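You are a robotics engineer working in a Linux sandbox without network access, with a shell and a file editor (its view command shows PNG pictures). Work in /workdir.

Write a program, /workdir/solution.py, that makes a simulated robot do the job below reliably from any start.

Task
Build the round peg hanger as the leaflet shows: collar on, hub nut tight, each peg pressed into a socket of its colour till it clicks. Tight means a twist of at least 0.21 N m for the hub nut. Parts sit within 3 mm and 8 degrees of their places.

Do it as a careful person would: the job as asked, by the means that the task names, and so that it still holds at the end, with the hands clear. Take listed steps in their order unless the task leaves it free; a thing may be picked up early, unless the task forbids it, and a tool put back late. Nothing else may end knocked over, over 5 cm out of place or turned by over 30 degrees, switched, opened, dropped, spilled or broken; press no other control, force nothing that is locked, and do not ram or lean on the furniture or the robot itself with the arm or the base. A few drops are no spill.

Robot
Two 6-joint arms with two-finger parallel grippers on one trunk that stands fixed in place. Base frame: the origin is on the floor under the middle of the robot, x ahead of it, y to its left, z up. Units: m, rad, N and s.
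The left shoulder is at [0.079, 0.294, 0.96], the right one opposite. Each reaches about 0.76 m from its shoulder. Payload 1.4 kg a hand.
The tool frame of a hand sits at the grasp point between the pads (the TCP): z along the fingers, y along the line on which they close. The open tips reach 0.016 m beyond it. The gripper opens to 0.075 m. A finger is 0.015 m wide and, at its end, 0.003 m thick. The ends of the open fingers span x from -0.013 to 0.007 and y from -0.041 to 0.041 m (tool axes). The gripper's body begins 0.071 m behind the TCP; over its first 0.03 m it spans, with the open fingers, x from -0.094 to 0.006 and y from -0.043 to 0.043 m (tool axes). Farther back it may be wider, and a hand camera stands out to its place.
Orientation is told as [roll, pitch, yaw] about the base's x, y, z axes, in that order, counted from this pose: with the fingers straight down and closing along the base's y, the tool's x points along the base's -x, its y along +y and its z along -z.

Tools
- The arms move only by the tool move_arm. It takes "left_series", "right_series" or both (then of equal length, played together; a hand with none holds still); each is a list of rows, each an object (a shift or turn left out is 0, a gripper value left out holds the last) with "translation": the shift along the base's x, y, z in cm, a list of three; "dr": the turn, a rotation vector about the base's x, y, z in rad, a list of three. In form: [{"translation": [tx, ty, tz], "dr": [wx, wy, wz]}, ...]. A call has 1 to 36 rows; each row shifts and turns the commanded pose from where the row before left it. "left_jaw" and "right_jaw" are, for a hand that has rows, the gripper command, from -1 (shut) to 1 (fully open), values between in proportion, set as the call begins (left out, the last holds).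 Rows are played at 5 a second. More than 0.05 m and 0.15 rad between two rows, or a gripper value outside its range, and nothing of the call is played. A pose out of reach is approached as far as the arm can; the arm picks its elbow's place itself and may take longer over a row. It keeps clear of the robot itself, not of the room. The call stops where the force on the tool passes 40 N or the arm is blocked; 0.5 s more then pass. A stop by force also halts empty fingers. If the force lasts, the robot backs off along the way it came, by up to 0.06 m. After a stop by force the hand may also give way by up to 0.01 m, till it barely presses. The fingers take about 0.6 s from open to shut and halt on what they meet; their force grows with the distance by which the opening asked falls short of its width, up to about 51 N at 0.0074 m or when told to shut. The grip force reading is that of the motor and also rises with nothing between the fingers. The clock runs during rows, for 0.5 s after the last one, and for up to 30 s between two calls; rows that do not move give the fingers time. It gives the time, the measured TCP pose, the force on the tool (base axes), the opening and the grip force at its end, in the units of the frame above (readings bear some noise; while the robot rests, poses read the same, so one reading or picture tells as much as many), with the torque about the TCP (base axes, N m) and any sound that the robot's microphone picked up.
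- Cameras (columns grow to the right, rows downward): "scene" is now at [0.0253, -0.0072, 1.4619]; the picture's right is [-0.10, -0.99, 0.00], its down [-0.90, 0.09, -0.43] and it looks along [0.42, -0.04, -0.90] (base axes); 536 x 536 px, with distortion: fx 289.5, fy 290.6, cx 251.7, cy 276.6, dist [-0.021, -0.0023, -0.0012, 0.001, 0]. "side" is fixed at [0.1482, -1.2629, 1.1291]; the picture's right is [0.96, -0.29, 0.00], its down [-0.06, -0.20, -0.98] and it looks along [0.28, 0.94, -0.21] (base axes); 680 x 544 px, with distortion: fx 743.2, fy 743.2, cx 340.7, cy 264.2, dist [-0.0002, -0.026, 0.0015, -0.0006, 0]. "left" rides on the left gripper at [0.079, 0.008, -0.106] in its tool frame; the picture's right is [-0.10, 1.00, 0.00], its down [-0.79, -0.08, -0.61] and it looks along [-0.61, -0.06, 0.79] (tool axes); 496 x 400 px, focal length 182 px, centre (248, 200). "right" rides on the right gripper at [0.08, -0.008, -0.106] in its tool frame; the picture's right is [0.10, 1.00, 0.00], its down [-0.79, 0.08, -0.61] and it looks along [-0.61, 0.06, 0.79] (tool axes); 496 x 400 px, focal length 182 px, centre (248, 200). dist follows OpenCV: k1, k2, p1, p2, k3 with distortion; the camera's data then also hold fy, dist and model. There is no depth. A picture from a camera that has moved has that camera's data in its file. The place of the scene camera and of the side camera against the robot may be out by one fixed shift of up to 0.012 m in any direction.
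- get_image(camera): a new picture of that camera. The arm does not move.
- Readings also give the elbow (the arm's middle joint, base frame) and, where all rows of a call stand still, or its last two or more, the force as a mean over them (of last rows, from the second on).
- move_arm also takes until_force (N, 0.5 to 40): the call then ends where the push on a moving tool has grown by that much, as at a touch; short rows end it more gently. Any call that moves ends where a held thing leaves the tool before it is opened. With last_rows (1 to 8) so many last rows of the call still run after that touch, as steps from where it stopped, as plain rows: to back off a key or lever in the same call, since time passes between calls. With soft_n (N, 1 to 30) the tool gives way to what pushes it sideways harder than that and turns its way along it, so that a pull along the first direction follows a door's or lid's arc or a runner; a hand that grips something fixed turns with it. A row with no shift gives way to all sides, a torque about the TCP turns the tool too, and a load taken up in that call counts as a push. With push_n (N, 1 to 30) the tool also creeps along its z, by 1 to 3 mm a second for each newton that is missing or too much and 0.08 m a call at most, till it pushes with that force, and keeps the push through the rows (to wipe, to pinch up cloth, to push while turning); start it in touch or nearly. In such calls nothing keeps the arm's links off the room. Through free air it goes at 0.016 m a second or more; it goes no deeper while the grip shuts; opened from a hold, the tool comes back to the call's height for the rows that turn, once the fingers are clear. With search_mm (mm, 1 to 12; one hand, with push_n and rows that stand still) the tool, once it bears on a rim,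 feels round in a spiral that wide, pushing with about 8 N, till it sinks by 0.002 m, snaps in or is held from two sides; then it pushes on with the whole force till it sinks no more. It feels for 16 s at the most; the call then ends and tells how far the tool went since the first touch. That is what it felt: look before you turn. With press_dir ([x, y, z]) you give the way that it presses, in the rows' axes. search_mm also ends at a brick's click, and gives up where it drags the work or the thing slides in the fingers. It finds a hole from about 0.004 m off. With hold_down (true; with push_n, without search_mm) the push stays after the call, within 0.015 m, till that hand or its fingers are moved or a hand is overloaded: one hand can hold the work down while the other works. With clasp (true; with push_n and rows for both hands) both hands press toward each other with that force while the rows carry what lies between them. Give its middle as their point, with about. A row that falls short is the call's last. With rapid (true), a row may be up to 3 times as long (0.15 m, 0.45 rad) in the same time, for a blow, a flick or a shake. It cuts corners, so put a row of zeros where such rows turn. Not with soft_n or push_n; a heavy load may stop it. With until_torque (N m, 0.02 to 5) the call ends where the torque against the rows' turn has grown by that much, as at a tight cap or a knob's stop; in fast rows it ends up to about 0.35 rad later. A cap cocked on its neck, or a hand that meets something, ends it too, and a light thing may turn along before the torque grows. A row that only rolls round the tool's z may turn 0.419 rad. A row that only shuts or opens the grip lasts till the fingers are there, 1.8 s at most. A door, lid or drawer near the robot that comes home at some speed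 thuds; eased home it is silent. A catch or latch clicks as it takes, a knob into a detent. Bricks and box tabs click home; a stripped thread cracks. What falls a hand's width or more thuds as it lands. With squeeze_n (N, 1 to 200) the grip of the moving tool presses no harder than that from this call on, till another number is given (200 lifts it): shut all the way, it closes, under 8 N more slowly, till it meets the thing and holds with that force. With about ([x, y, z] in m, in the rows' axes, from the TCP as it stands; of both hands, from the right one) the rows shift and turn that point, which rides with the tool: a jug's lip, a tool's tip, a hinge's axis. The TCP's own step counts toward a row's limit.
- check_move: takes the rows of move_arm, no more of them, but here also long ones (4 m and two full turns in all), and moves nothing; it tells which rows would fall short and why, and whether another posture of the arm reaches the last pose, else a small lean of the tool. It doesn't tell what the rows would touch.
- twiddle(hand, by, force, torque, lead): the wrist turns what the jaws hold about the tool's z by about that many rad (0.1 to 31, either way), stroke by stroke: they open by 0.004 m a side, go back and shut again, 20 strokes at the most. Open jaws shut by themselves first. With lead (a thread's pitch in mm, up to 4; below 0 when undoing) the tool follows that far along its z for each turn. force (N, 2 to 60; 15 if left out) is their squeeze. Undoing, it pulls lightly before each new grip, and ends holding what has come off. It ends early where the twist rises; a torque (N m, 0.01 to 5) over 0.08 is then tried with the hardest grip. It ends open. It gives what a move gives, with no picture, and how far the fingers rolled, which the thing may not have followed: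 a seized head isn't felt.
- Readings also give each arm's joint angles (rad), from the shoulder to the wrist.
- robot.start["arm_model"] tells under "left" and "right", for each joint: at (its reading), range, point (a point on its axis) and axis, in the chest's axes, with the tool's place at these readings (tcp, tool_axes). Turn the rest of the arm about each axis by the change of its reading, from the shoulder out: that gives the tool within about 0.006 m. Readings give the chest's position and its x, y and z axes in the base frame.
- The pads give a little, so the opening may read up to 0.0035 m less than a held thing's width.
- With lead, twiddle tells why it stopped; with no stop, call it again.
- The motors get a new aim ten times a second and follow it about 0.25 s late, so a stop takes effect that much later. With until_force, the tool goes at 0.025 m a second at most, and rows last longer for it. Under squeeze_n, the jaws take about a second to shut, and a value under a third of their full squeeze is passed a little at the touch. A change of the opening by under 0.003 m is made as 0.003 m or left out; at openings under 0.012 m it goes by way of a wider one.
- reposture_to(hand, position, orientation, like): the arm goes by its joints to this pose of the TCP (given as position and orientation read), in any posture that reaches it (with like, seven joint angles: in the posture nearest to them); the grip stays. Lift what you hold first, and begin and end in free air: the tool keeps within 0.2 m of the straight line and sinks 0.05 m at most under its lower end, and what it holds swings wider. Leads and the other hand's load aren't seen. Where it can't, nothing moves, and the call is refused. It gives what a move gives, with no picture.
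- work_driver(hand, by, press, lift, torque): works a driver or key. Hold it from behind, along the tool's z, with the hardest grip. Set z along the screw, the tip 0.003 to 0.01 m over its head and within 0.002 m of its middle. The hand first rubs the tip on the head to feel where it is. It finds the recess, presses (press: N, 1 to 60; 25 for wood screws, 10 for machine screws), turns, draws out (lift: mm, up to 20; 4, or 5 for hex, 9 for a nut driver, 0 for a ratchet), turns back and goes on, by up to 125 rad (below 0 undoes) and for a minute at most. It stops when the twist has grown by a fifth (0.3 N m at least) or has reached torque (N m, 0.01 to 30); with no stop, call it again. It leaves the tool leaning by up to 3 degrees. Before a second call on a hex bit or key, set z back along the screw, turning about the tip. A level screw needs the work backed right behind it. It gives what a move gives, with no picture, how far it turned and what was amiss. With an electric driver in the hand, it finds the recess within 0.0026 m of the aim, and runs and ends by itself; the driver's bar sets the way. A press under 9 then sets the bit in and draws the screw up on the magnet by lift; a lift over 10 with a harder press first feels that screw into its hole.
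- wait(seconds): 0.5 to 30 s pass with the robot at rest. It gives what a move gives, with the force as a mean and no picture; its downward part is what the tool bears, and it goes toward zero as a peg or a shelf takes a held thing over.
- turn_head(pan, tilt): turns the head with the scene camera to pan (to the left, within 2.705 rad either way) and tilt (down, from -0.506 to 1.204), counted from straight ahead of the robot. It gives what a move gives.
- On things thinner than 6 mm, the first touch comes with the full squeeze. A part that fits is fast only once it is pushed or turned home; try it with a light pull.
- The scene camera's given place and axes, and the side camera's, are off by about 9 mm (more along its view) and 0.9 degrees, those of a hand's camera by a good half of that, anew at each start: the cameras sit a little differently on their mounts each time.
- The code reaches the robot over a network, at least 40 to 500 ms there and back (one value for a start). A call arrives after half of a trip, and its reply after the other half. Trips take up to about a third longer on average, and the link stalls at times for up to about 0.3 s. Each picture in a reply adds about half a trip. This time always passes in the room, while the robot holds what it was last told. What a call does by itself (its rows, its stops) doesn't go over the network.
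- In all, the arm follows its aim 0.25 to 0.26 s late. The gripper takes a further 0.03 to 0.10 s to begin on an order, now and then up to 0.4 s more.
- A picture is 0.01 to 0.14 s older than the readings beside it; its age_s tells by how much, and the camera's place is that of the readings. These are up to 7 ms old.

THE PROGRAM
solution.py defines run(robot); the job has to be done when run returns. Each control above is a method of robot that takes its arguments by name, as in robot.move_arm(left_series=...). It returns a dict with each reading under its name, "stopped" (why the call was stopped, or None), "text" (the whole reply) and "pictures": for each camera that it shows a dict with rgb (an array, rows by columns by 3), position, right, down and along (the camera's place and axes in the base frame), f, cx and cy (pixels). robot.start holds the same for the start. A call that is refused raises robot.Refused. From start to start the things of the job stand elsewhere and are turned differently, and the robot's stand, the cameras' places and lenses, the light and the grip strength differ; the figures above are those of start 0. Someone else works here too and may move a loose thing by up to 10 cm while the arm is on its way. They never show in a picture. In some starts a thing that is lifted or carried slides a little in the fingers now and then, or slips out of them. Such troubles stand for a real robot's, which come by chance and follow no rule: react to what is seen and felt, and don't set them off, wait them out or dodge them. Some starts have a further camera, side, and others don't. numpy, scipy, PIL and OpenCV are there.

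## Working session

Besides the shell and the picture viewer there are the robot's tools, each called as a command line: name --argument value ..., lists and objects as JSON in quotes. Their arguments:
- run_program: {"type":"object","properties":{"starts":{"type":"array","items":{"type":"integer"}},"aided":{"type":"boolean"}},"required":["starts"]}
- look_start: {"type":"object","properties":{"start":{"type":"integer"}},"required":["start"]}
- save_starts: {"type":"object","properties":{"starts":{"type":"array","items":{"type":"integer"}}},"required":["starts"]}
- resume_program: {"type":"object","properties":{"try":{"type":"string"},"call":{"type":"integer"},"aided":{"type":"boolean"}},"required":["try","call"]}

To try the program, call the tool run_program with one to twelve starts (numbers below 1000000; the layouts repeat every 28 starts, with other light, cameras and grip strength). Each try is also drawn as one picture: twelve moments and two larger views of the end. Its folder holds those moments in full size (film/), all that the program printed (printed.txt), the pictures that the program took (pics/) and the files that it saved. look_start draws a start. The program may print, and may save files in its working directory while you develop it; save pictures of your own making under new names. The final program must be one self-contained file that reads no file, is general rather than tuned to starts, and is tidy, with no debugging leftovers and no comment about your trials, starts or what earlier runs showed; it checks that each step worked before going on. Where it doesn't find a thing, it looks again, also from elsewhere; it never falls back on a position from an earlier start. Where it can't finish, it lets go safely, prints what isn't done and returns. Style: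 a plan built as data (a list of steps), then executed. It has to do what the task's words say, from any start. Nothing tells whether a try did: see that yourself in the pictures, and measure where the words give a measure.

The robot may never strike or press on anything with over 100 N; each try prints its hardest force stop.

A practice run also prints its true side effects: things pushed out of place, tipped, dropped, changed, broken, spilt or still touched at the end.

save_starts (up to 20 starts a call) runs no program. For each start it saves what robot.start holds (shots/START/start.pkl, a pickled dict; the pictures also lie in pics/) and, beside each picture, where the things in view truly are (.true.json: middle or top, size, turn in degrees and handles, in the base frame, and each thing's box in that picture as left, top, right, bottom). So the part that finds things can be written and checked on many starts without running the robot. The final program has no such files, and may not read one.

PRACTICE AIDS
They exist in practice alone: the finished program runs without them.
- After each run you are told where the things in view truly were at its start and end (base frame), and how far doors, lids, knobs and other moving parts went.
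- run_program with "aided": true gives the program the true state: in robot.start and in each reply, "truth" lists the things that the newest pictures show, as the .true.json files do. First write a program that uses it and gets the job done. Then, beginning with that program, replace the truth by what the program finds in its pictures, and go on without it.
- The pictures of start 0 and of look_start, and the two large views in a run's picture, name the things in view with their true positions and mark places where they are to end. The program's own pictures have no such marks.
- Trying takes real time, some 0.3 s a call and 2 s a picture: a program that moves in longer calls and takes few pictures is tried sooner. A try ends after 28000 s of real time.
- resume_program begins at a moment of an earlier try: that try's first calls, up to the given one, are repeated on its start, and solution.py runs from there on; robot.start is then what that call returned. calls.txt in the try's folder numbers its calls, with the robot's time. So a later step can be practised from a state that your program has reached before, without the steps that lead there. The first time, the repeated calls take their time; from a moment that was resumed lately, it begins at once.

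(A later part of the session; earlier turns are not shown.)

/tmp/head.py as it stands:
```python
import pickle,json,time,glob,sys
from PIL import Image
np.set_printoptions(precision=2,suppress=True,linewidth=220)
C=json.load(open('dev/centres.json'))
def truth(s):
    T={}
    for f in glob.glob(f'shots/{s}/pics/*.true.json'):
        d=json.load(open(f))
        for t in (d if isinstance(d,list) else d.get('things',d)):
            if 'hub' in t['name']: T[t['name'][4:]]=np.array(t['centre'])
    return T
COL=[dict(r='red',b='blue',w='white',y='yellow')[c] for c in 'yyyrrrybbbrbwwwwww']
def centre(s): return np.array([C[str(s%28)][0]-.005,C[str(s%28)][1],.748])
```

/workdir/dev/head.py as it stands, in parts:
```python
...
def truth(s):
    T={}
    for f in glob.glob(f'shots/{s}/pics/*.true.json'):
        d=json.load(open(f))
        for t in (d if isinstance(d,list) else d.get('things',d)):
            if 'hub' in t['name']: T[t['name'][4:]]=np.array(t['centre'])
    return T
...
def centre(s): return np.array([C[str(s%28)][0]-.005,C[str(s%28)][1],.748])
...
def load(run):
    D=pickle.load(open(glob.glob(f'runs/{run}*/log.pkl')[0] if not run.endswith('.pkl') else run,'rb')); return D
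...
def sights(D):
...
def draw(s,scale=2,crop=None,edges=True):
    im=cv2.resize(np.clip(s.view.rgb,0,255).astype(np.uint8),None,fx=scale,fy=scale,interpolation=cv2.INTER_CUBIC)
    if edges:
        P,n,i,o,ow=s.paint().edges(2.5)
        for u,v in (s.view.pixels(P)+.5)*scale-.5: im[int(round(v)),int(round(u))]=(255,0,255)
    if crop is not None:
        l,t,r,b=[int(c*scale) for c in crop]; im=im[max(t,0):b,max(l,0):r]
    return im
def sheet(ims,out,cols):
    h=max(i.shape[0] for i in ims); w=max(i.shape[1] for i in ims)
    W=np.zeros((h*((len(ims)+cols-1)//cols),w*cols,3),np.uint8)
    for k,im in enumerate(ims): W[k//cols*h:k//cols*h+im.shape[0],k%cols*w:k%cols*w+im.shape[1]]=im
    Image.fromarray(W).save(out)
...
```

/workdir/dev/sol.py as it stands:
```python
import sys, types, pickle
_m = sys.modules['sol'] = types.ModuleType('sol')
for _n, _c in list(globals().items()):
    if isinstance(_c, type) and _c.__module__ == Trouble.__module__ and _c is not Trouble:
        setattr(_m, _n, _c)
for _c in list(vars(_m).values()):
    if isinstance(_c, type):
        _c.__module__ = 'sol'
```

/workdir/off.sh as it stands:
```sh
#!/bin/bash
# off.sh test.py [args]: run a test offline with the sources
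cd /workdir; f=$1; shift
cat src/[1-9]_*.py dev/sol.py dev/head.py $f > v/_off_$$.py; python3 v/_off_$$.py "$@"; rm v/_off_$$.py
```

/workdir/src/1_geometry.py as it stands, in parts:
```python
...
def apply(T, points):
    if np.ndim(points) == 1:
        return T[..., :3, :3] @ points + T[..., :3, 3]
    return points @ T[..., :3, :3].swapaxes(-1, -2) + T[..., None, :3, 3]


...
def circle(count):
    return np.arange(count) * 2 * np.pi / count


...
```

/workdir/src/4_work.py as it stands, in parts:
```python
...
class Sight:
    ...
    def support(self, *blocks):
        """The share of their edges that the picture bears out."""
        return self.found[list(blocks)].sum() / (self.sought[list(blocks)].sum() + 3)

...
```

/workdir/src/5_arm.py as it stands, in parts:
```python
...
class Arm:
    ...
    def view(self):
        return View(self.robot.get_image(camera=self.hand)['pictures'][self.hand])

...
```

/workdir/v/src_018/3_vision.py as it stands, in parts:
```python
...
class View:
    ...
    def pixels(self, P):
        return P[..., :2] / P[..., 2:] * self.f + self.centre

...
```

run_program --starts '[100,101,102,103,106,108,109,111]' --aided true

```text
start 100: the program ran to its end; ended at 31 s after 23 calls; force stops 0; side effects: none; picture: runs/019_start100/film.png
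truly, at the start (base frame, m): hub collar middle [0.353, 0.082, 0.756], turned 2.0 degrees; hub nut middle [0.321, -0.27, 0.756], turned 99.0 degrees; hanger peg middle [0.315, 0.122, 0.785], turned -90.0 degrees; hanger peg middle [0.315, -0.377, 0.785], turned -90.0 degrees; hanger peg middle [0.395, 0.232, 0.785], turned -90.0 degrees; hanger peg middle [0.315, 0.177, 0.785], turned -90.0 degrees; hanger peg middle [0.315, -0.432, 0.785], turned -90.0 degrees; hanger peg middle [0.395, 0.122, 0.785], turned -90.0 degrees; hanger peg middle [0.315, 0.232, 0.785], turned -90.0 degrees; hanger peg middle [0.315, -0.322, 0.785], turned -90.0 degrees; hanger peg middle [0.395, -0.377, 0.785], turned -90.0 degrees; hanger peg middle [0.395, 0.177, 0.785], turned -90.0 degrees; hanger peg middle [0.395, -0.432, 0.785], turned -90.0 degrees; hanger peg middle [0.395, -0.322, 0.785], turned -90.0 degrees; large hanger peg middle [0.475, 0.122, 0.792], turned -90.0 degrees; large hanger peg middle [0.475, 0.177, 0.792], turned -90.0 degrees
truly, at the end (base frame, m): hub collar middle [0.353, 0.082, 0.756], turned 2.0 degrees; hub nut middle [0.321, -0.27, 0.756], turned 99.0 degrees; hanger peg middle [0.315, 0.122, 0.785], turned -90.0 degrees; hanger peg middle [0.315, -0.377, 0.785], turned -90.0 degrees; hanger peg middle [0.395, 0.232, 0.785], turned -90.0 degrees; hanger peg middle [0.315, 0.177, 0.785], turned -90.0 degrees; hanger peg middle [0.315, -0.432, 0.785], turned -90.0 degrees; hanger peg middle [0.395, 0.122, 0.785], turned -90.0 degrees; hanger peg middle [0.315, 0.232, 0.785], turned -90.0 degrees; hanger peg middle [0.315, -0.322, 0.785], turned -90.0 degrees; hanger peg middle [0.395, -0.377, 0.785], turned -90.0 degrees; hanger peg middle [0.395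, 0.177, 0.785], turned -90.0 degrees; hanger peg middle [0.395, -0.432, 0.785], turned -90.0 degrees; hanger peg middle [0.395, -0.322, 0.785], turned -90.0 degrees; large hanger peg middle [0.475, 0.122, 0.792], turned -90.0 degrees; large hanger peg middle [0.475, 0.177, 0.792], turned -90.0 degrees
collar: no hand can bring the collar part to its seat
collar: no hand can bring the collar part to its seat
collar: no hand can bring the collar part to its seat
collar: no hand can bring the collar part to its seat
collar: no hand can bring the collar part to its seat
collar: no hand can bring the collar part to its seat
Not done: collar, nut, white, white, red, red, yellow, yellow, blue
calls 23 sim s 31.2 real s 23

start 101: the program ran to its end; ended at 29 s after 23 calls; force stops 0; side effects: none; picture: runs/019_start101/film.png
truly, at the start (base frame, m): hub collar middle [0.632, 0.092, 0.756], turned 82.0 degrees; hub nut middle [0.344, -0.391, 0.756], turned -122.0 degrees; hanger peg middle [0.415, 0.122, 0.785], turned -90.0 degrees; hanger peg middle [0.415, -0.377, 0.785], turned -90.0 degrees; hanger peg middle [0.495, 0.232, 0.785], turned -90.0 degrees; hanger peg middle [0.415, 0.177, 0.785], turned -90.0 degrees; hanger peg middle [0.415, -0.432, 0.785], turned -90.0 degrees; hanger peg middle [0.495, 0.122, 0.785], turned -90.0 degrees; hanger peg middle [0.415, 0.232, 0.785], turned -90.0 degrees; hanger peg middle [0.415, -0.322, 0.785], turned -90.0 degrees; hanger peg middle [0.495, -0.377, 0.785], turned -90.0 degrees; hanger peg middle [0.495, 0.177, 0.785], turned -90.0 degrees; hanger peg middle [0.495, -0.432, 0.785], turned -90.0 degrees; hanger peg middle [0.495, -0.322, 0.785], turned -90.0 degrees; large hanger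 peg middle [0.575, 0.122, 0.792], turned -90.0 degrees; large hanger peg middle [0.575, 0.177, 0.792], turned -90.0 degrees
truly, at the end (base frame, m): hub collar middle [0.632, 0.092, 0.756], turned 82.0 degrees; hub nut middle [0.344, -0.391, 0.756], turned -122.0 degrees; hanger peg middle [0.415, 0.122, 0.785], turned -90.0 degrees; hanger peg middle [0.415, -0.377, 0.785], turned -90.0 degrees; hanger peg middle [0.495, 0.232, 0.785], turned -90.0 degrees; hanger peg middle [0.415, 0.177, 0.785], turned -90.0 degrees; hanger peg middle [0.415, -0.432, 0.785], turned -90.0 degrees; hanger peg middle [0.495, 0.122, 0.785], turned -90.0 degrees; hanger peg middle [0.415, 0.232, 0.785], turned -90.0 degrees; hanger peg middle [0.415, -0.322, 0.785], turned -90.0 degrees; hanger peg middle [0.495, -0.377, 0.785], turned -90.0 degrees; hanger peg middle [0.495, 0.177, 0.785], turned -90.0 degrees; hanger peg middle [0.495, -0.432, 0.785], turned -90.0 degrees; hanger peg middle [0.495, -0.322, 0.785], turned -90.0 degrees; large hanger peg middle [0.575, 0.122, 0.792], turned -90.0 degrees; large hanger peg middle [0.575, 0.177, 0.792], turned -90.0 degrees
collar: no hand can bring the collar part to its seat
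collar: no hand can bring the collar part to its seat
collar: no hand can bring the collar part to its seat
collar: no hand can bring the collar part to its seat
collar: no hand can bring the collar part to its seat
collar: no hand can bring the collar part to its seat
Not done: collar, nut, white, white, red, red, yellow, yellow, blue
calls 23 sim s 29.2 real s 23

start 102: the program ran to its end; ended at 218 s after 149 calls; force stops 0; side effects: hanger nut is still touched; picture: runs/019_start102/film.png
truly, at the start (base frame, m): hub collar middle [0.402, 0.071, 0.756], turned 124.0 degrees; hub nut middle [0.346, -0.278, 0.756], turned 25.0 degrees; hanger peg middle [0.315, 0.122, 0.785], turned -90.0 degrees; hanger peg middle [0.315, -0.377, 0.785], turned -90.0 degrees; hanger peg middle [0.395, 0.232, 0.785], turned -90.0 degrees; hanger peg middle [0.315, 0.177, 0.785], turned -90.0 degrees; hanger peg middle [0.315, -0.432, 0.785], turned -90.0 degrees; hanger peg middle [0.395, 0.122, 0.785], turned -90.0 degrees; hanger peg middle [0.315, 0.232, 0.785], turned -90.0 degrees; hanger peg middle [0.315, -0.322, 0.785], turned -90.0 degrees; hanger peg middle [0.395, -0.377, 0.785], turned -90.0 degrees; hanger peg middle [0.395, 0.177, 0.785], turned -90.0 degrees; hanger peg middle [0.395, -0.432, 0.785], turned -90.0 degrees; hanger peg middle [0.395, -0.322, 0.785], turned -90.0 degrees; large hanger peg middle [0.475, 0.122, 0.792], turned -90.0 degrees; large hanger peg middle [0.475, 0.177, 0.792], turned -90.0 degrees
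truly, at the end (base frame, m): hub collar middle [0.391, -0.095, 0.853], turned 29.0 degrees; hub nut middle [0.391, -0.094, 0.876], turned 9.0 degrees; hanger peg middle [0.315, 0.122, 0.785], turned -90.0 degrees; hanger peg middle [0.315, -0.377, 0.785], turned -90.0 degrees; hanger peg middle [0.395, 0.232, 0.785], turned -90.0 degrees; hanger peg middle [0.315, 0.177, 0.785], turned -90.0 degrees; hanger peg middle [0.315, -0.432, 0.785], turned -90.0 degrees; hanger peg middle [0.395, 0.122, 0.785], turned -90.0 degrees; hanger peg middle [0.315, 0.232, 0.785], turned -90.0 degrees; hanger peg middle [0.315, -0.322, 0.785], turned -90.0 degrees; hanger peg middle [0.395, -0.377, 0.785], turned -90.0 degrees; hanger peg middle [0.395, 0.177, 0.785], turned -90.0 degrees; hanger peg middle [0.395, -0.432, 0.785], turned -90.0 degrees; hanger peg middle [0.395, -0.322, 0.785], turned -90.0 degrees; large hanger peg middle [0.475, 0.122, 0.792], turned -90.0 degrees; large hanger peg middle [0.475, 0.177, 0.792], turned -90.0 degrees
collar: the collar part is no longer where it was
nut: the right camera does not make out the work
nut: the right camera does not make out the work
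nut: the right camera does not make out the work
nut: the right camera does not make out the work
nut: the right camera does not make out the work
nut: the right camera does not make out the work
Not done: nut, white, white, red, red, yellow, yellow, blue
calls 149 sim s 217.6 real s 355

start 103: the program ran to its end; ended at 275 s after 162 calls; force stops 0; side effects: hanger nut is still touched; picture: runs/019_start103/film.png
truly, at the start (base frame, m): hub collar middle [0.386, 0.177, 0.756], turned 13.0 degrees; hub nut middle [0.377, -0.172, 0.756], turned 151.0 degrees; hanger peg middle [0.365, 0.222, 0.785], turned -90.0 degrees; hanger peg middle [0.365, -0.277, 0.785], turned -90.0 degrees; hanger peg middle [0.445, 0.332, 0.785], turned -90.0 degrees; hanger peg middle [0.365, 0.277, 0.785], turned -90.0 degrees; hanger peg middle [0.365, -0.332, 0.785], turned -90.0 degrees; hanger peg middle [0.445, 0.222, 0.785], turned -90.0 degrees; hanger peg middle [0.365, 0.332, 0.785], turned -90.0 degrees; hanger peg middle [0.365, -0.222, 0.785], turned -90.0 degrees; hanger peg middle [0.445, -0.277, 0.785], turned -90.0 degrees; hanger peg middle [0.445, 0.277, 0.785], turned -90.0 degrees; hanger peg middle [0.445, -0.332, 0.785], turned -90.0 degrees; hanger peg middle [0.445, -0.222, 0.785], turned -90.0 degrees; large hanger peg middle [0.525, 0.222, 0.792], turned -90.0 degrees; large hanger peg middle [0.525, 0.277, 0.792], turned -90.0 degrees
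truly, at the end (base frame, m): hub collar middle [0.432, 0.001, 0.851], turned 163.0 degrees; hub nut middle [0.433, 0.001, 0.874], turned -17.0 degrees; hanger peg middle [0.365, 0.222, 0.785], turned -90.0 degrees; hanger peg middle [0.365, -0.277, 0.785], turned -90.0 degrees; hanger peg middle [0.445, 0.332, 0.785], turned -90.0 degrees; hanger peg middle [0.365, 0.277, 0.785], turned -90.0 degrees; hanger peg middle [0.365, -0.332, 0.785], turned -90.0 degrees; hanger peg middle [0.445, 0.222, 0.785], turned -90.0 degrees; hanger peg middle [0.365, 0.332, 0.785], turned -90.0 degrees; hanger peg middle [0.365, -0.222, 0.785], turned -90.0 degrees; hanger peg middle [0.445, -0.277, 0.785], turned -90.0 degrees; hanger peg middle [0.445, 0.277, 0.785], turned -90.0 degrees; hanger peg middle [0.445, -0.332, 0.785], turned -90.0 degrees; hanger peg middle [0.445, -0.222, 0.785], turned -90.0 degrees; large hanger peg middle [0.525, 0.222, 0.792], turned -90.0 degrees; large hanger peg middle [0.525, 0.277, 0.792], turned -90.0 degrees
collar: the collar part is no longer where it was
collar: the collar part is no longer where it was
nut: the nut part is no longer where it was
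nut: the right camera does not make out the work
nut: the right camera does not make out the work
nut: the right camera does not make out the work
nut: the right camera does not make out the work
nut: the right camera does not make out the work
Not done: nut, white, white, red, red, yellow, yellow, blue
calls 162 sim s 274.4 real s 396

start 106: the program ran to its end; ended at 225 s after 134 calls; force stops 0; side effects: hanger nut is still touched; picture: runs/019_start106/film.png
truly, at the start (base frame, m): hub collar middle [0.278, 0.118, 0.756], turned -90.0 degrees; hub nut middle [0.256, -0.278, 0.756], turned 106.0 degrees; hanger peg middle [0.315, 0.172, 0.785], turned -90.0 degrees; hanger peg middle [0.315, -0.327, 0.785], turned -90.0 degrees; hanger peg middle [0.395, 0.282, 0.785], turned -90.0 degrees; hanger peg middle [0.315, 0.227, 0.785], turned -90.0 degrees; hanger peg middle [0.315, -0.382, 0.785], turned -90.0 degrees; hanger peg middle [0.395, 0.172, 0.785], turned -90.0 degrees; hanger peg middle [0.315, 0.282, 0.785], turned -90.0 degrees; hanger peg middle [0.315, -0.272, 0.785], turned -90.0 degrees; hanger peg middle [0.395, -0.327, 0.785], turned -90.0 degrees; hanger peg middle [0.395, 0.227, 0.785], turned -90.0 degrees; hanger peg middle [0.395, -0.382, 0.785], turned -90.0 degrees; hanger peg middle [0.395, -0.272, 0.785], turned -90.0 degrees; large hanger peg middle [0.475, 0.172, 0.792], turned -90.0 degrees; large hanger peg middle [0.475, 0.227, 0.792], turned -90.0 degrees
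truly, at the end (base frame, m): hub collar middle [0.385, -0.049, 0.872], turned 74.0 degrees; hub nut middle [0.384, -0.049, 0.895], turned -28.0 degrees; hanger peg middle [0.315, 0.172, 0.785], turned -90.0 degrees; hanger peg middle [0.315, -0.327, 0.785], turned -90.0 degrees; hanger peg middle [0.395, 0.282, 0.785], turned -90.0 degrees; hanger peg middle [0.315, 0.227, 0.785], turned -90.0 degrees; hanger peg middle [0.315, -0.382, 0.785], turned -90.0 degrees; hanger peg middle [0.395, 0.172, 0.785], turned -90.0 degrees; hanger peg middle [0.315, 0.282, 0.785], turned -90.0 degrees; hanger peg middle [0.315, -0.272, 0.785], turned -90.0 degrees; hanger peg middle [0.395, -0.327, 0.785], turned -90.0 degrees; hanger peg middle [0.395, 0.227, 0.785], turned -90.0 degrees; hanger peg middle [0.395, -0.382, 0.785], turned -90.0 degrees; hanger peg middle [0.395, -0.272, 0.785], turned -90.0 degrees; large hanger peg middle [0.475, 0.172, 0.792], turned -90.0 degrees; large hanger peg middle [0.475, 0.227, 0.792], turned -90.0 degrees
nut: the right camera does not make out the work
nut: the right camera does not make out the work
nut: the right camera does not make out the work
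nut: the right camera does not make out the work
nut: the right camera does not make out the work
nut: the right camera does not make out the work
Not done: nut, white, white, red, red, yellow, yellow, blue
calls 134 sim s 224.1 real s 362

start 108: the program ran to its end; ended at 31 s after 23 calls; force stops 0; side effects: none; picture: runs/019_start108/film.png
truly, at the start (base frame, m): hub collar middle [0.637, 0.206, 0.756], turned 30.0 degrees; hub nut middle [0.364, -0.376, 0.756], turned 36.0 degrees; hanger peg middle [0.415, 0.222, 0.785], turned -90.0 degrees; hanger peg middle [0.415, -0.277, 0.785], turned -90.0 degrees; hanger peg middle [0.495, 0.332, 0.785], turned -90.0 degrees; hanger peg middle [0.415, 0.277, 0.785], turned -90.0 degrees; hanger peg middle [0.415, -0.332, 0.785], turned -90.0 degrees; hanger peg middle [0.495, 0.222, 0.785], turned -90.0 degrees; hanger peg middle [0.415, 0.332, 0.785], turned -90.0 degrees; hanger peg middle [0.415, -0.222, 0.785], turned -90.0 degrees; hanger peg middle [0.495, -0.277, 0.785], turned -90.0 degrees; hanger peg middle [0.495, 0.277, 0.785], turned -90.0 degrees; hanger peg middle [0.495, -0.332, 0.785], turned -90.0 degrees; hanger peg middle [0.495, -0.222, 0.785], turned -90.0 degrees; large hanger peg middle [0.575, 0.222, 0.792], turned -90.0 degrees; large hanger peg middle [0.575, 0.277, 0.792], turned -90.0 degrees
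truly, at the end (base frame, m): hub collar middle [0.637, 0.206, 0.756], turned 30.0 degrees; hub nut middle [0.364, -0.376, 0.756], turned 36.0 degrees; hanger peg middle [0.415, 0.222, 0.785], turned -90.0 degrees; hanger peg middle [0.415, -0.277, 0.785], turned -90.0 degrees; hanger peg middle [0.495, 0.332, 0.785], turned -90.0 degrees; hanger peg middle [0.415, 0.277, 0.785], turned -90.0 degrees; hanger peg middle [0.415, -0.332, 0.785], turned -90.0 degrees; hanger peg middle [0.495, 0.222, 0.785], turned -90.0 degrees; hanger peg middle [0.415, 0.332, 0.785], turned -90.0 degrees; hanger peg middle [0.415, -0.222, 0.785], turned -90.0 degrees; hanger peg middle [0.495, -0.277, 0.785], turned -90.0 degrees; hanger peg middle [0.495, 0.277, 0.785], turned -90.0 degrees; hanger peg middle [0.495, -0.332, 0.785], turned -90.0 degrees; hanger peg middle [0.495, -0.222, 0.785], turned -90.0 degrees; large hanger peg middle [0.575, 0.222, 0.792], turned -90.0 degrees; large hanger peg middle [0.575, 0.277, 0.792], turned -90.0 degrees
collar: no hand can bring the collar part to its seat
collar: no hand can bring the collar part to its seat
collar: no hand can bring the collar part to its seat
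collar: no hand can bring the collar part to its seat
collar: no hand can bring the collar part to its seat
collar: no hand can bring the collar part to its seat
Not done: collar, nut, white, white, red, red, yellow, yellow, blue
calls 23 sim s 31.2 real s 23

start 109: the program ran to its end; ended at 58 s after 30 calls; force stops 0; side effects: none; picture: runs/019_start109/film.png
truly, at the start (base frame, m): hub collar middle [0.278, 0.018, 0.756], turned -90.0 degrees; hub nut middle [0.229, -0.327, 0.751], turned -77.0 degrees; hanger peg middle [0.315, 0.072, 0.785], turned -90.0 degrees; hanger peg middle [0.315, -0.427, 0.785], turned -90.0 degrees; hanger peg middle [0.395, 0.182, 0.785], turned -90.0 degrees; hanger peg middle [0.315, 0.127, 0.785], turned -90.0 degrees; hanger peg middle [0.315, -0.482, 0.785], turned -90.0 degrees; hanger peg middle [0.395, 0.072, 0.785], turned -90.0 degrees; hanger peg middle [0.315, 0.182, 0.785], turned -90.0 degrees; hanger peg middle [0.315, -0.372, 0.785], turned -90.0 degrees; hanger peg middle [0.395, -0.427, 0.785], turned -90.0 degrees; hanger peg middle [0.395, 0.127, 0.785], turned -90.0 degrees; hanger peg middle [0.395, -0.482, 0.785], turned -90.0 degrees; hanger peg middle [0.395, -0.372, 0.785], turned -90.0 degrees; large hanger peg middle [0.475, 0.072, 0.792], turned -90.0 degrees; large hanger peg middle [0.475, 0.127, 0.792], turned -90.0 degrees
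truly, at the end (base frame, m): hub collar middle [0.278, 0.018, 0.756], turned -90.0 degrees; hub nut middle [0.229, -0.327, 0.751], turned -77.0 degrees; hanger peg middle [0.315, 0.072, 0.785], turned -90.0 degrees; hanger peg middle [0.315, -0.427, 0.785], turned -90.0 degrees; hanger peg middle [0.395, 0.182, 0.785], turned -90.0 degrees; hanger peg middle [0.315, 0.127, 0.785], turned -90.0 degrees; hanger peg middle [0.315, -0.482, 0.785], turned -90.0 degrees; hanger peg middle [0.395, 0.072, 0.785], turned -90.0 degrees; hanger peg middle [0.315, 0.182, 0.785], turned -90.0 degrees; hanger peg middle [0.315, -0.372, 0.785], turned -90.0 degrees; hanger peg middle [0.395, -0.427, 0.785], turned -90.0 degrees; hanger peg middle [0.395, 0.127, 0.785], turned -90.0 degrees; hanger peg middle [0.395, -0.482, 0.785], turned -90.0 degrees; hanger peg middle [0.395, -0.372, 0.785], turned -90.0 degrees; large hanger peg middle [0.475, 0.072, 0.792], turned -90.0 degrees; large hanger peg middle [0.475, 0.127, 0.792], turned -90.0 degrees
collar: the collar part is no longer where it was
collar: no hand can bring the collar part to its seat
collar: no hand can bring the collar part to its seat
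collar: no hand can bring the collar part to its seat
collar: no hand can bring the collar part to its seat
collar: no hand can bring the collar part to its seat
Not done: collar, nut, white, white, red, red, yellow, yellow, blue
calls 30 sim s 57.5 real s 40

start 111: the program ran to its end; ended at 1428 s after 1067 calls; force stops 0; side effects: hanger peg17 is still touched; picture: runs/019_start111/film.png
truly, at the start (base frame, m): hub collar middle [0.278, 0.068, 0.756], turned -90.0 degrees; hub nut middle [0.265, -0.417, 0.756], turned -116.0 degrees; hanger peg middle [0.315, 0.122, 0.785], turned -90.0 degrees; hanger peg middle [0.315, -0.377, 0.785], turned -90.0 degrees; hanger peg middle [0.395, 0.232, 0.785], turned -90.0 degrees; hanger peg middle [0.315, 0.177, 0.785], turned -90.0 degrees; hanger peg middle [0.315, -0.432, 0.785], turned -90.0 degrees; hanger peg middle [0.395, 0.122, 0.785], turned -90.0 degrees; hanger peg middle [0.315, 0.232, 0.785], turned -90.0 degrees; hanger peg middle [0.315, -0.322, 0.785], turned -90.0 degrees; hanger peg middle [0.395, -0.377, 0.785], turned -90.0 degrees; hanger peg middle [0.395, 0.177, 0.785], turned -90.0 degrees; hanger peg middle [0.395, -0.432, 0.785], turned -90.0 degrees; hanger peg middle [0.395, -0.322, 0.785], turned -90.0 degrees; large hanger peg middle [0.475, 0.122, 0.792], turned -90.0 degrees; large hanger peg middle [0.475, 0.177, 0.792], turned -90.0 degrees
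truly, at the end (base frame, m): hub collar middle [0.361, -0.143, 0.756], turned -79.0 degrees; hub nut middle [0.383, -0.109, 0.791], turned 167.0 degrees; hanger peg middle [0.315, 0.122, 0.785], turned -90.0 degrees; hanger peg middle [0.315, -0.377, 0.785], turned -90.0 degrees; hanger peg middle [0.395, 0.232, 0.785], turned -90.0 degrees; hanger peg middle [0.315, 0.177, 0.785], turned -90.0 degrees; hanger peg middle [0.315, -0.432, 0.785], turned -90.0 degrees; hanger peg middle [0.395, 0.122, 0.785], turned -90.0 degrees; hanger peg middle [0.315, 0.232, 0.785], turned -90.0 degrees; hanger peg middle [0.315, -0.322, 0.785], turned -90.0 degrees; hanger peg middle [0.395, -0.377, 0.785], turned -90.0 degrees; hanger peg middle [0.395, 0.177, 0.785], turned -90.0 degrees; hanger peg middle [0.395, -0.432, 0.785], turned -90.0 degrees; hanger peg middle [0.395, -0.322, 0.785], turned -90.0 degrees; large hanger peg middle [0.475, 0.122, 0.792], turned -90.0 degrees; large hanger peg middle [0.475, 0.177, 0.792], turned -90.0 degrees
collar: the collar part is no longer where it was
nut: the nut part is no longer where it was
white: no way in
white: no way in
white: no way in
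white: no way in
white: no way in
white: no way in
Not done: white, white, red, red, yellow, yellow, blue
calls 1067 sim s 1427.7 real s 3318
```

```bash
cd /workdir; for r in 100 101 108 109; do echo "-- $r"; grep -E "find|bench|again|TROUBLE|way " runs/019_start$r/notes.txt | cut -c1-130 | head -7; done; for r in 102 103 111; do echo "-- $r"; grep -E "find|again" runs/019_start$r/notes.txt | cut -c1-130 | head -16; done
```

```text
-- 100
  0     0 == finding the work
  4     5 bench [378.5 -97.2 730.4   0.    0.    6.1] cnyyyrrrybbbrbwwwwww
 13    20 find collar [-52. 240.] fit 0.46 [-66.4 219.8  15.1] axis [46.3 88.6 -0.7]
 13    20 TROUBLE no hand can bring the collar part to its seat
 15    22 TROUBLE no hand can bring the collar part to its seat
 17    25 TROUBLE no hand can bring the collar part to its seat
 19    27 TROUBLE no hand can bring the collar part to its seat
-- 101
  0     0 == finding the work
  4     4 bench [493.1 -93.  734.7   0.    0.    4. ] cnyyyrrrybbbrbwwwwww
 13    18 find collar [124. 244.] fit 0.14 [108.  262.4  14.4] axis [-38.3  92.4   0.7]
 13    18 find collar [140. 192.] fit 0.33 [141.3 193.    8.1] axis [-2.8 -5.3 99.8]
 13    18 TROUBLE no hand can bring the collar part to its seat
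 15    21 TROUBLE no hand can bring the collar part to its seat
 17    23 TROUBLE no hand can bring the collar part to its seat
-- 108
  0     0 == finding the work
  4     4 bench [486.5   2.9 741.2   0.    0.   -5. ] cnyyyrrrybbbrbwwwwww
 13    20 find collar [120. 364.] fit 0.24 [132.5 354.   15.4] axis [-50.   86.2  -8. ]
 13    20 find collar [ 64. 260.] fit 0.31 [ 81.9 248.5  16.5] axis [72.3  1.2 69.1]
 13    20 TROUBLE no hand can bring the collar part to its seat
 15    22 TROUBLE no hand can bring the collar part to its seat
 17    25 TROUBLE no hand can bring the collar part to its seat
-- 109
  0     0 == finding the work
  4     5 bench [ 397.3 -154.8  737.6    0.     0.     3.3] cnyyyrrrybbbrbwwwwww
 13    21 find collar [-116.  172.] fit 0.75 [-111.9  167.9    7.1] axis [  2.6   0.3 100. ]
 13    21 way collar right cost 1.8 [-112.1  167.9   -0.9] to wheel 0 tilt 15 hold [ 1.8  0.  17.8]
 16    32 again fit 0.28 [ -0.7  -0.5  -0.5 -22.5  60.5   0.2]
 16    32 TROUBLE the collar part is no longer where it was
 22    46 find collar [-24.  12.] fit 0.34 [-32.2  25.7  15.2] axis [-4.5 99.8  4.3]
-- 102
  0     0 == finding the work
 13    20 find collar [ -48. -164.] fit 0.35 [ -44.6 -168.3   15.8] axis [-15.8 -70.6  69.1]
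 16    30 again fit 0.30 [  -2.6   -3.2    3.4  -67.3 -194.1   -0.3]
 18    32 again fit 0.20 [-3.7  1.6  5.  82.1 94.7  1.3]
 22    41 find collar [ 12. 176.] fit 0.63 [ 11.3 169.1   8.3] axis [ 2.  -3.4 99.9]
 24    47 again fit 0.58 [ 1.7 -1.2 -1.1  8.5 35.9 -0.1]
 26    49 again fit 0.58 [  0.5   0.2   0.4  -3.7 -45.7  -0. ]
 92   127 find nut [ -44. -184.] fit 0.78 [ -43.2 -178.5    7.6] axis [ -0.7  -1.5 100. ]
 94   129 again fit 0.73 [ -0.1   1.2  -0.1  22.9 -27.9  -0.2]
 96   132 again fit 0.76 [ -0.6  -0.3   0.2 -16.7  46.5   0.4]
-- 103
  0     0 == finding the work
 13    21 find collar [ -68. -160.] fit 0.40 [ -64.9 -164.9   13.9] axis [ 32.4 -15.7  93.3]
 16    30 again fit 0.37 [   3.4   -1.5    0.6   95.6 -126.4   -0.5]
 18    32 again fit 0.28 [ -1.4   1.   -0.8  70.8 -61.1  -0.3]
 22    41 find collar [-56. 176.] fit 0.54 [-53.7 177.8   8.1] axis [ 0.7 -6.  99.8]
 25    52 again fit 0.18 [  1.   -0.6  -0.3 -10.8 -14.9   0. ]
 29    59 find collar [-56. 184.] fit 0.46 [-53.5 176.8   7.6] axis [ -1.7  -0.5 100. ]
 31    62 again fit 0.44 [-0.2 -0.2 -0.4  3.4  9.5 -0. ]
 33    64 again fit 0.61 [  1.1  -0.4  -1.4 -17.6  10.2  -0. ]
113   177 find nut [ -60. -176.] fit 0.80 [ -62.9 -172.4    8.1] axis [ 0.9  4.8 99.9]
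116   189 again fit 0.74 [  0.6  -0.2   0.1 -10.3 -40.7  -0.1]
118   192 again fit 0.02 [  -8.8    5.4    0.1   52.7 -215.5   -5.9]
122   200 find nut [-20. 388.] fit 0.29 [ -0.  373.8  10.3] axis [99.3 -9.9  7.1]
122   200 find nut [  -8. -168.] fit 0.80 [  -9.1 -166.9    7.5] axis [ -1.  -0. 100.]
124   205 again fit 0.71 [  0.3   0.5  -0.   15.1 -11.3  -0.1]
126   207 again fit 0.82 [  0.8   0.3  -0.4  19.5 -41.1   0.2]
-- 111
  0     0 == finding the work
 13    20 find collar [-116.  172.] fit 0.68 [-111.8  167.8    7.4] axis [ -0.2   1.4 100. ]
 15    23 again fit 0.22 [-0.1 -0.2 -0.1  2.1 -2.9  0. ]
 19    28 find collar [-120.  168.] fit 0.66 [-111.6  167.7    7.1] axis [-1.3  2.9 99.9]
 22    39 again fit 0.40 [-0.7 -0.5 -0.7 -2.6 57.5 -0.1]
 24    42 again fit 0.62 [ 0.6  0.4 -2.1  1.3  4.7  0. ]
 91   123 find nut [-124. -320.] fit 0.78 [-123.5 -317.1    7.4] axis [ -0.2  -1.8 100. ]
 93   130 again fit 0.75 [ 0.9 -0.9  0.4 -6.2  3.6  0. ]
 95   132 again fit 0.04 [ 14.1   1.2   1.6 -13.5 -23.5  -0. ]
 99   141 find nut [-112. -344.] fit 0.82 [-113.  -344.8    7.5] axis [-0.8  3.5 99.9]
101   147 again fit 0.69 [ 0.8  0.7  0.4 17.4  1.  -0. ]
103   149 again fit 0.75 [-1.3  0.   0.  -8.6 77.4  0.9]
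```

```bash
cd /workdir && cat > v/s1.py <<'EOF'
TR={100:(.353,.082),101:(.632,.092),108:(.637,.206),109:(.278,.018),102:(.402,.071),103:(.386,.177),111:(.278,.068)}
ims=[]
for r,n in ((100,13),(101,13),(108,13),(109,13),(109,16),(102,13),(103,13),(103,22),(103,25),(111,15)):
    D=load('019_start%d'%r); s=[s for s in sights(D) if s.number==n][-1]
    im=draw(s,1,None,False)[:300,60:436].copy()
    u,v=s.view.pixels(apply(s.poses[0],np.r_[TR[r],.756]-centre(r)))
    cv2.circle(im,(int(u)-60,int(v)),32,(255,0,255),1); cv2.putText(im,'%d %d'%(r,n),(4,14),0,.5,(255,255,0)); ims.append(im)
sheet(ims,'v/a.png',4)
EOF
./off.sh v/s1.py
```

```text
(no output)
```

View /workdir/v/a.png

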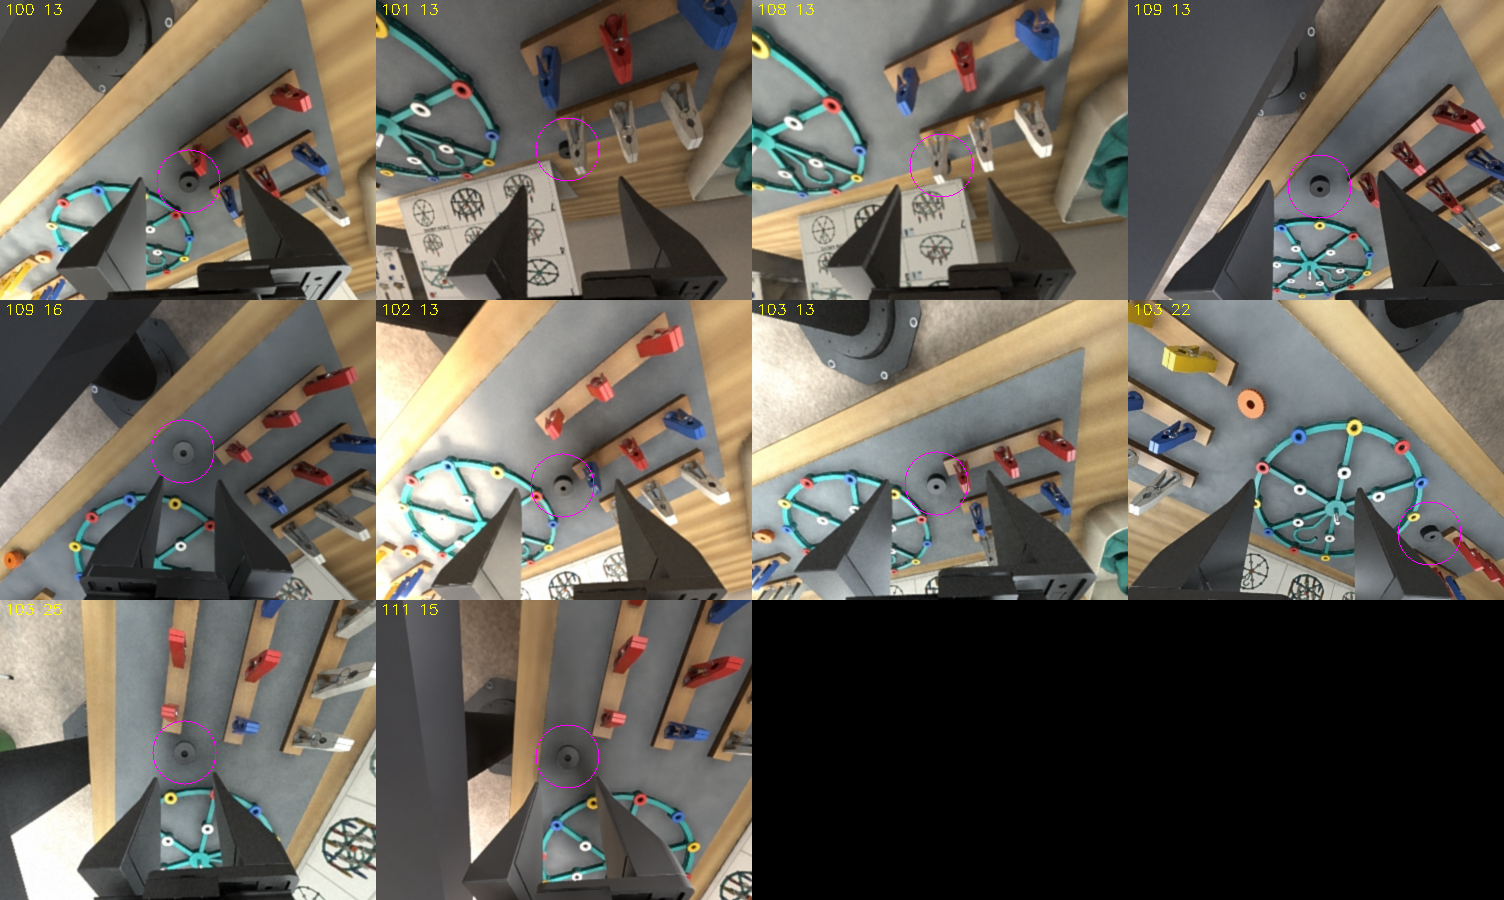

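```bash
cd /workdir
cat v/t2.py | head -30; ls runs | tr '\n' ' '; cat > v/ds.py <<'EOF'
import re
DS=[]
for d in sorted(glob.glob('runs/01[5689]_start*')):
    r=int(d.split('start')[1])
    try: D=load(d+'/log.pkl'); S=sights(D)
    except Exception as e: print(d,e); continue
    last={s.number:s for s in S}; T=D.get('truth',{}); st=truth(r%28); known={}
    for k in sorted(set(T)|set(last)):
        for t in T.get(k,[]):
            if 'hub' in t['name']: known[t['name'][4:]]=(np.array(t['centre']),t['tilt'])
        if k not in last or last[k].arm is None or not last[k].support(0,1)>.5: continue
        s=last[k]
        for kind in ('collar','nut'):
            c,tilt=known.get(kind,(st[kind],-1))
            part=[p for p in s.work.parts if p.kind==kind][0]
            if c[2]>.7635 or part.on not in (None,'bench') or k>130: continue
            P=apply(s.poses[0],c-centre(r)); u,v=s.view.pixels(P)
            if P[2]>.02 and norm(P)<.33 and 20<u<476 and 20<v<300: DS.append((d[5:],k,kind,c-centre(r),tilt,norm(P),s))
print(len(DS),sum(d[2]=='collar' for d in DS)); pickle.dump(DS,open('v/ds.pkl','wb'))
EOF
./off.sh v/ds.py
```

```text
ims=[]
for r,L in [('015',3)]+[('016_start%d'%s,s%28) for s in (70,49,48,63,37,33,28)]:
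    S=sights(load(r))[3:-1]; tr=truth(L)
    for k,s in enumerate(S):
        kind='collar' if k<2 else 'nut'
        if L==5 and k==2: continue
        c=tr[kind]-centre(L); spot=np.r_[c[:2]+[.004,-.003],.005]
        t=time.time(); out,patch=identify(s,kind,spot); t=time.time()-t
        sc,T=out[0][:2]; sh=SHAPES[kind]
        part=s.work.parts[0 if kind=='collar' else 1]; part.put('bench',T); s2=Sight(s.work,s.view,s.poses[0],[part],s.arm)
        d=lambda T:'%s t%3.0f a%4.0f'%(((apply(T,sh.middle)-c)*1000).round(),np.degrees(lean(T)),np.degrees(np.arctan2(T[1,2],T[0,2])))
        print(L,kind,'%.1fs'%t,d(T),'sc %.2f %.2f %.2f'%out[0][2:],[('%.2f'%(o[0]/sc),round(np.degrees(np.arccos(np.clip(o[1][:3,2]@T[:3,2],-1,1))))) for o in out[1:] if o[1][:3,2]@T[:3,2]<.96][:1])
        uv=s.view.pixels(apply(s.poses[0],spot)); ims.append(draw(s2,4,(uv[0]-26,uv[1]-26,uv[0]+26,uv[1]+26))); part.put(None)
sheet(ims,'v/a.png',8)
003_start21 004_start3 005_start14 006_start42 007_start35 008_start3 009_start1 010_start11 011_start16 011_start18 012_start18 013_start18 014_start28 014_start31 014_start32 014_start33 014_start37 014_start46 014_start48 014_start49 014_start52 014_start53 014_start63 014_start70 015_start31 016_start28 016_start33 016_start37 016_start48 016_start49 016_start63 016_start70 017_start49 018_start57 018_start69 019_start100 019_start101 019_start102 019_start103 019_start106 019_start108 019_start109 019_start111 ./off.sh: line 4:  5767 Killed                     python3 v/_off_$$.py "$@"
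```

```bash
cd /workdir && for r in 102 103 106 111; do echo "-- $r"; grep -E " (trial|off|press|held|TROUBLE) " runs/019_start$r/notes.txt | awk '{ if($3=="trial"){printf "\n%s %s", $1,$4; last=""} else if($3=="off"){ s=$0; sub(/.*off /,"",s); sub(/ lean.*/,"",s); if($4=="air") last=s; else {printf " %s %s", last, s; last=""} } else if($3!="TROUBLE") {s=$0; sub(/^ *[0-9]+ +[0-9]+ /,"",s); printf "\n   %s", s} }' | sed 's/  */ /g; s/\[ /[/g' | cut -c1-200 | head -$([ $r = 111 ] && echo 34 || echo 11); echo; done
```

```text
-- 102

 held [0.3 0. 0.9 0. -2.7 0. ]
33 collar air [-0.1 0.6 2.4] down [-0.1 -0.4 -6.1]
41 collar air [-3.3 0.7 2.6] down [-3. 0.7 -0.1] round [0.4 0. -5.3]
54 collar air [0.8 0.5 3.8] down [0.8 0.1 -2.2] round [-0.1 -0.6 -5.2]
63 collar air [1.3 -0.2 3.2] down [3.1 0.5 -0.6] drag [3. 0.6 -0.5] drag [-0. -0.4 -2.5] drag [0.4 -0. -4.3]
76 collar air [-3.6 -1.6 3.6] down [-1.8 -2.3 -0.3] drag [0.9 -0.1 -5.4]
 press 3 [0.3 -0.4 -0.5] lean [-0.3 -0.2]
 held [0.1 0. -0. 0. 6.2 0. ]
104 nut air [-0.3 0.3 2.5] down [0.8 0.1 -0.8] drag [-0.9 -0.2 -4.7]
114 nut air [-1.5 2.4 4. ] down [-0.5 2.7 -0.1] round [-0.6 0.2 -8.4]

-- 103

 held [-0.3 0. 0.3 0. 0.7 0. ]
41 collar air [0.1 -0.1 -0.2] down [-0. -0.5 -2.5] round [2.8 -1.3 0.3] round [3.1 0.2 -0.8] round [3.5 -2.3 1.6] round [2.1 -1.7 -1.2]
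59 collar air [-1. 1.7 3.7] down [-0.4 1.7 -1.9] drag [3.5 -1.5 -2.6] drag [1.2 -0.7 -5.2]
68 collar air [1. -2. 0.5] down [1.5 -2.7 -2.7] round [3.8 -1. -1.4] round [3.9 -1.3 0.2] round [2.4 -2.8 -1.1] round [3.5 -2.9 -0.2]
88 collar air [3.2 -1.3 3.5] down [2.2 -0.3 -4.7]
95 collar air [0.6 -2.8 3.5] down [-3.3 -0.4 -1.9] star [1.6 -1.7 -3.8]
 press 3 [-0.1 0.1 -2.3] lean [0.3 0.4]
 held [-2.2 0. 0.2 0. 0.1 0. ]
133 nut air [0.2 -0.3 2. ] down [-0.1 -0.6 -1.5] star [-0.4 0.2 -8.9]
143 nut

-- 106

 held [-0.4 0. -0.2 0. -3.3 0. ]
26 collar air [-0.1 -0.2 1.6] down [0.2 -0.2 -4.4]
36 collar air [-3.1 -0.2 3. ] down [-4.1 -3. -0.3] star [0.2 -0.3 -5.1]
45 collar air [-2.2 -1. 1.1] down [-2.7 -3.3 -0.3] star [-0.3 -7.1 -0.1]
54 collar air [-0.1 -3.3 1.3] down [1.8 -3.9 -0.3] drag [-0.7 0.2 -3.5]
63 collar air [-1. -2.2 3.5] down [-0. -0.9 -2.7] round [0. -0.3 -4.4]
 press 3 [-0.1 -1. -0.8] lean [0.1 -0.2]
 held [0.6 0. -0.7 0. -0.8 0. ]
97 nut air [-0.5 0.6 4. ] down [0.1 0.2 -2.7] star [-0.6 1.6 -10.6]
105 nut air [-0.7 1.6 -10.6] down [-0.7 1.6 -10.7]

-- 111

 held [-1.2 0. -0.9 0. -2.4 0. ]
33 collar air [-0.7 0.7 1.5] down [-1.3 1.6 -4.2]
46 collar air [-2.3 0.9 0.2] down [-4.1 -0.9 -2.8] round [-0.4 -0.2 -4. ]
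55 collar air [1.1 0.2 1.1] down [-0.8 -0.6 -3.9]
66 collar air [1.9 -0.2 4.5] down [1.2 -2.4 -3.6]
75 collar air [-2.7 -2. 5.1] down [-2.8 -1.4 -3.6]
 press 3 [-2.6 1.7 27.9] lean [1.7 0.8]
 held [0.9 0. -0.5 0. -0.6 0. ]
113 nut air [-0.3 0.5 2.8] down [0.3 -1.1 -3.1]
121 nut air [-1.2 0.6 3.6] down [0. -0.7 -1. ] round [0.1 -0.9 -5.5]
128 nut air [0.8 -0.8 2.6] down [1.1 -1.1 -4.6]
139 nut air [1.1 0.8 1.8] down [1.8 -0.4 -0.9] round [0.2 -0.9 -5.8]
152 nut air [-1.8 0.1 4.4] down [-1.6 0. 0.7] round [0.4 -0.7 -6.5]
 press 3 [-0.6 -0.1 0.3] lean [0.2 -0.2]
 held [-0.2 0.5 -0.1 0. -0.7 0. ]
177 white air [-0.2 0.6 1.6] down [-0.1 -0.5 -0.8] round [0.5 -0.3 -1.4] round [0.5 -0.2 -1.5] round [0.5 -0.1 -1.4] round [0.7 0.2 -1.2]
197 white air [1.2 0.5 3.7] down [0.6 1. -0.8] drag [0.6 1. -1.1] drag [0.6 0.9 -1.1] drag [0.6 0.4 -0.9] drag [-2. -1.9 0.1]
214 white air [-2.6 2.5 3.2] down [-1.7 1.8 -0.3] drag [-0.9 1.6 -0.8] drag [-0.6 1.5 -0.9] drag [-0.3 0.8 -1.6] drag [-0.3 0.8 -1.6]
234 white air [-1.9 0.6 1.9] down [-0.4 1.9 -0.7] drag [-0.3 1.8 -0.8] drag [-0.3 1.6 -0.8] drag [-0.3 -0. -1. ] drag [0.7 -0.1 -1.2]
254 white air [-2.4 -3.5 2.3] down [-0.6 -3.8 0.5] round [0.2 0.4 -1.2] round [0.5 0.6 -1. ] round [0.7 0.7 -0.9] round [0.8 1. -0.8]
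274 white air [-1.3 -0.4 2.8] down [-1.5 -0.4 -1. ] round [-0.8 -0.2 -1.4] round [0.1 -0.1 -1.8] round [0.3 -0. -1.7] round [0.2 0.1 -1.6]
294 white air [-2.1 -1. 1.8] down [-0.4 -0.5 -1.6] star [-0.2 -0.4 -1.7] star [0. -0.1 -2. ] star [-0. 0.1 -2.1] star [0.1 0.2 -2.1]
314 white air [-0.1 0.2 -1.5] down [-0.1 0.1 -2. ] round [-0.1 0.2 -1.8] round [-0. 0.3 -1.7] round [-0. 0.4 -1.5] round [0.4 0.4 -1.2]
331 white air [-1.3 -0.9 2.5] down [0.3 -0.7 -1. ] star [0.4 -0.6 -1.1] star [0.6 -0.3 -1.1] star [0.7 -0.2 -1.1] star [0.9 -0.2 -1.1]
352 white air [-0.2 -1.5 4.1] down [1.9 0.5 -0.2] drag [1.8 0.6 -0.4] drag [1.2 0.6 -0.4] drag [-2. 1.1 -0.3] drag [1.3 1. -0.7]
372 white air [-1.5 -4. 1.6] down [0.7 -2.9 0.5] drag [1.6 -0.1 -0.4] drag [1.6 0.1 -0.6] drag [1.3 0.1 -0.6] drag [-2.6 -0.2 0.2]
392 white air [0.6 1.7 6.1] down [0.1 2.5 -0.2] round [0.8 2. -0.4] round [1.7 1.1 -0.4] round [2.1 -0. -0.1] round [1.6 1. -0.2]
407 white air [-2.7 0.7 3.8] down [-3.9 0.3 0.5] star [-0.5 1.6 -0.9] star [0.3 1.6 -1. ] star [0.8 1.1 -0.1] star [2.3 0.6 0.1]
427 white air [-0.8 -0.1 4.5] down [0.7 -0.5 -0.5] round [1.5 1.1 -0.4] round [-0.2 1.5 -0. ] round [0.6 1.5 -0.2] round [1.3 2.1 1.2]
442 white air [-0.9 -0.5 3. ] down [1.7 1.4 0.7] star [4. 1.9 0.4] star [4.3 1.8 0.4] star [5. 2.1 0.3] star [7.2 3. 0.3]
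462 white air [-0.5 -0.1 3.5] down [2. 0.3 -0.3] drag [1.5 0.3 -0.3] drag [-0.5 0.6 -0.1] drag [9.8 0.7 2.2]
483 white air [-0.5 -0.3 4.1] down [1. 2. -0.3] round [0.1 -0.2 -0.1] round [-0.5 0.4 -0.1] round [0.1 1.1 0.6] round [-0.3 3.3 0.8]
501 white air [-0.3 -2.4 4.4] down [2.6 -1.7 0.2] drag [-0.9 2.3 -0. ] drag [1.2 -0.7 0.9] drag [0.3 1.5 0.9] drag [-0.7 -1.8 0.1]
```

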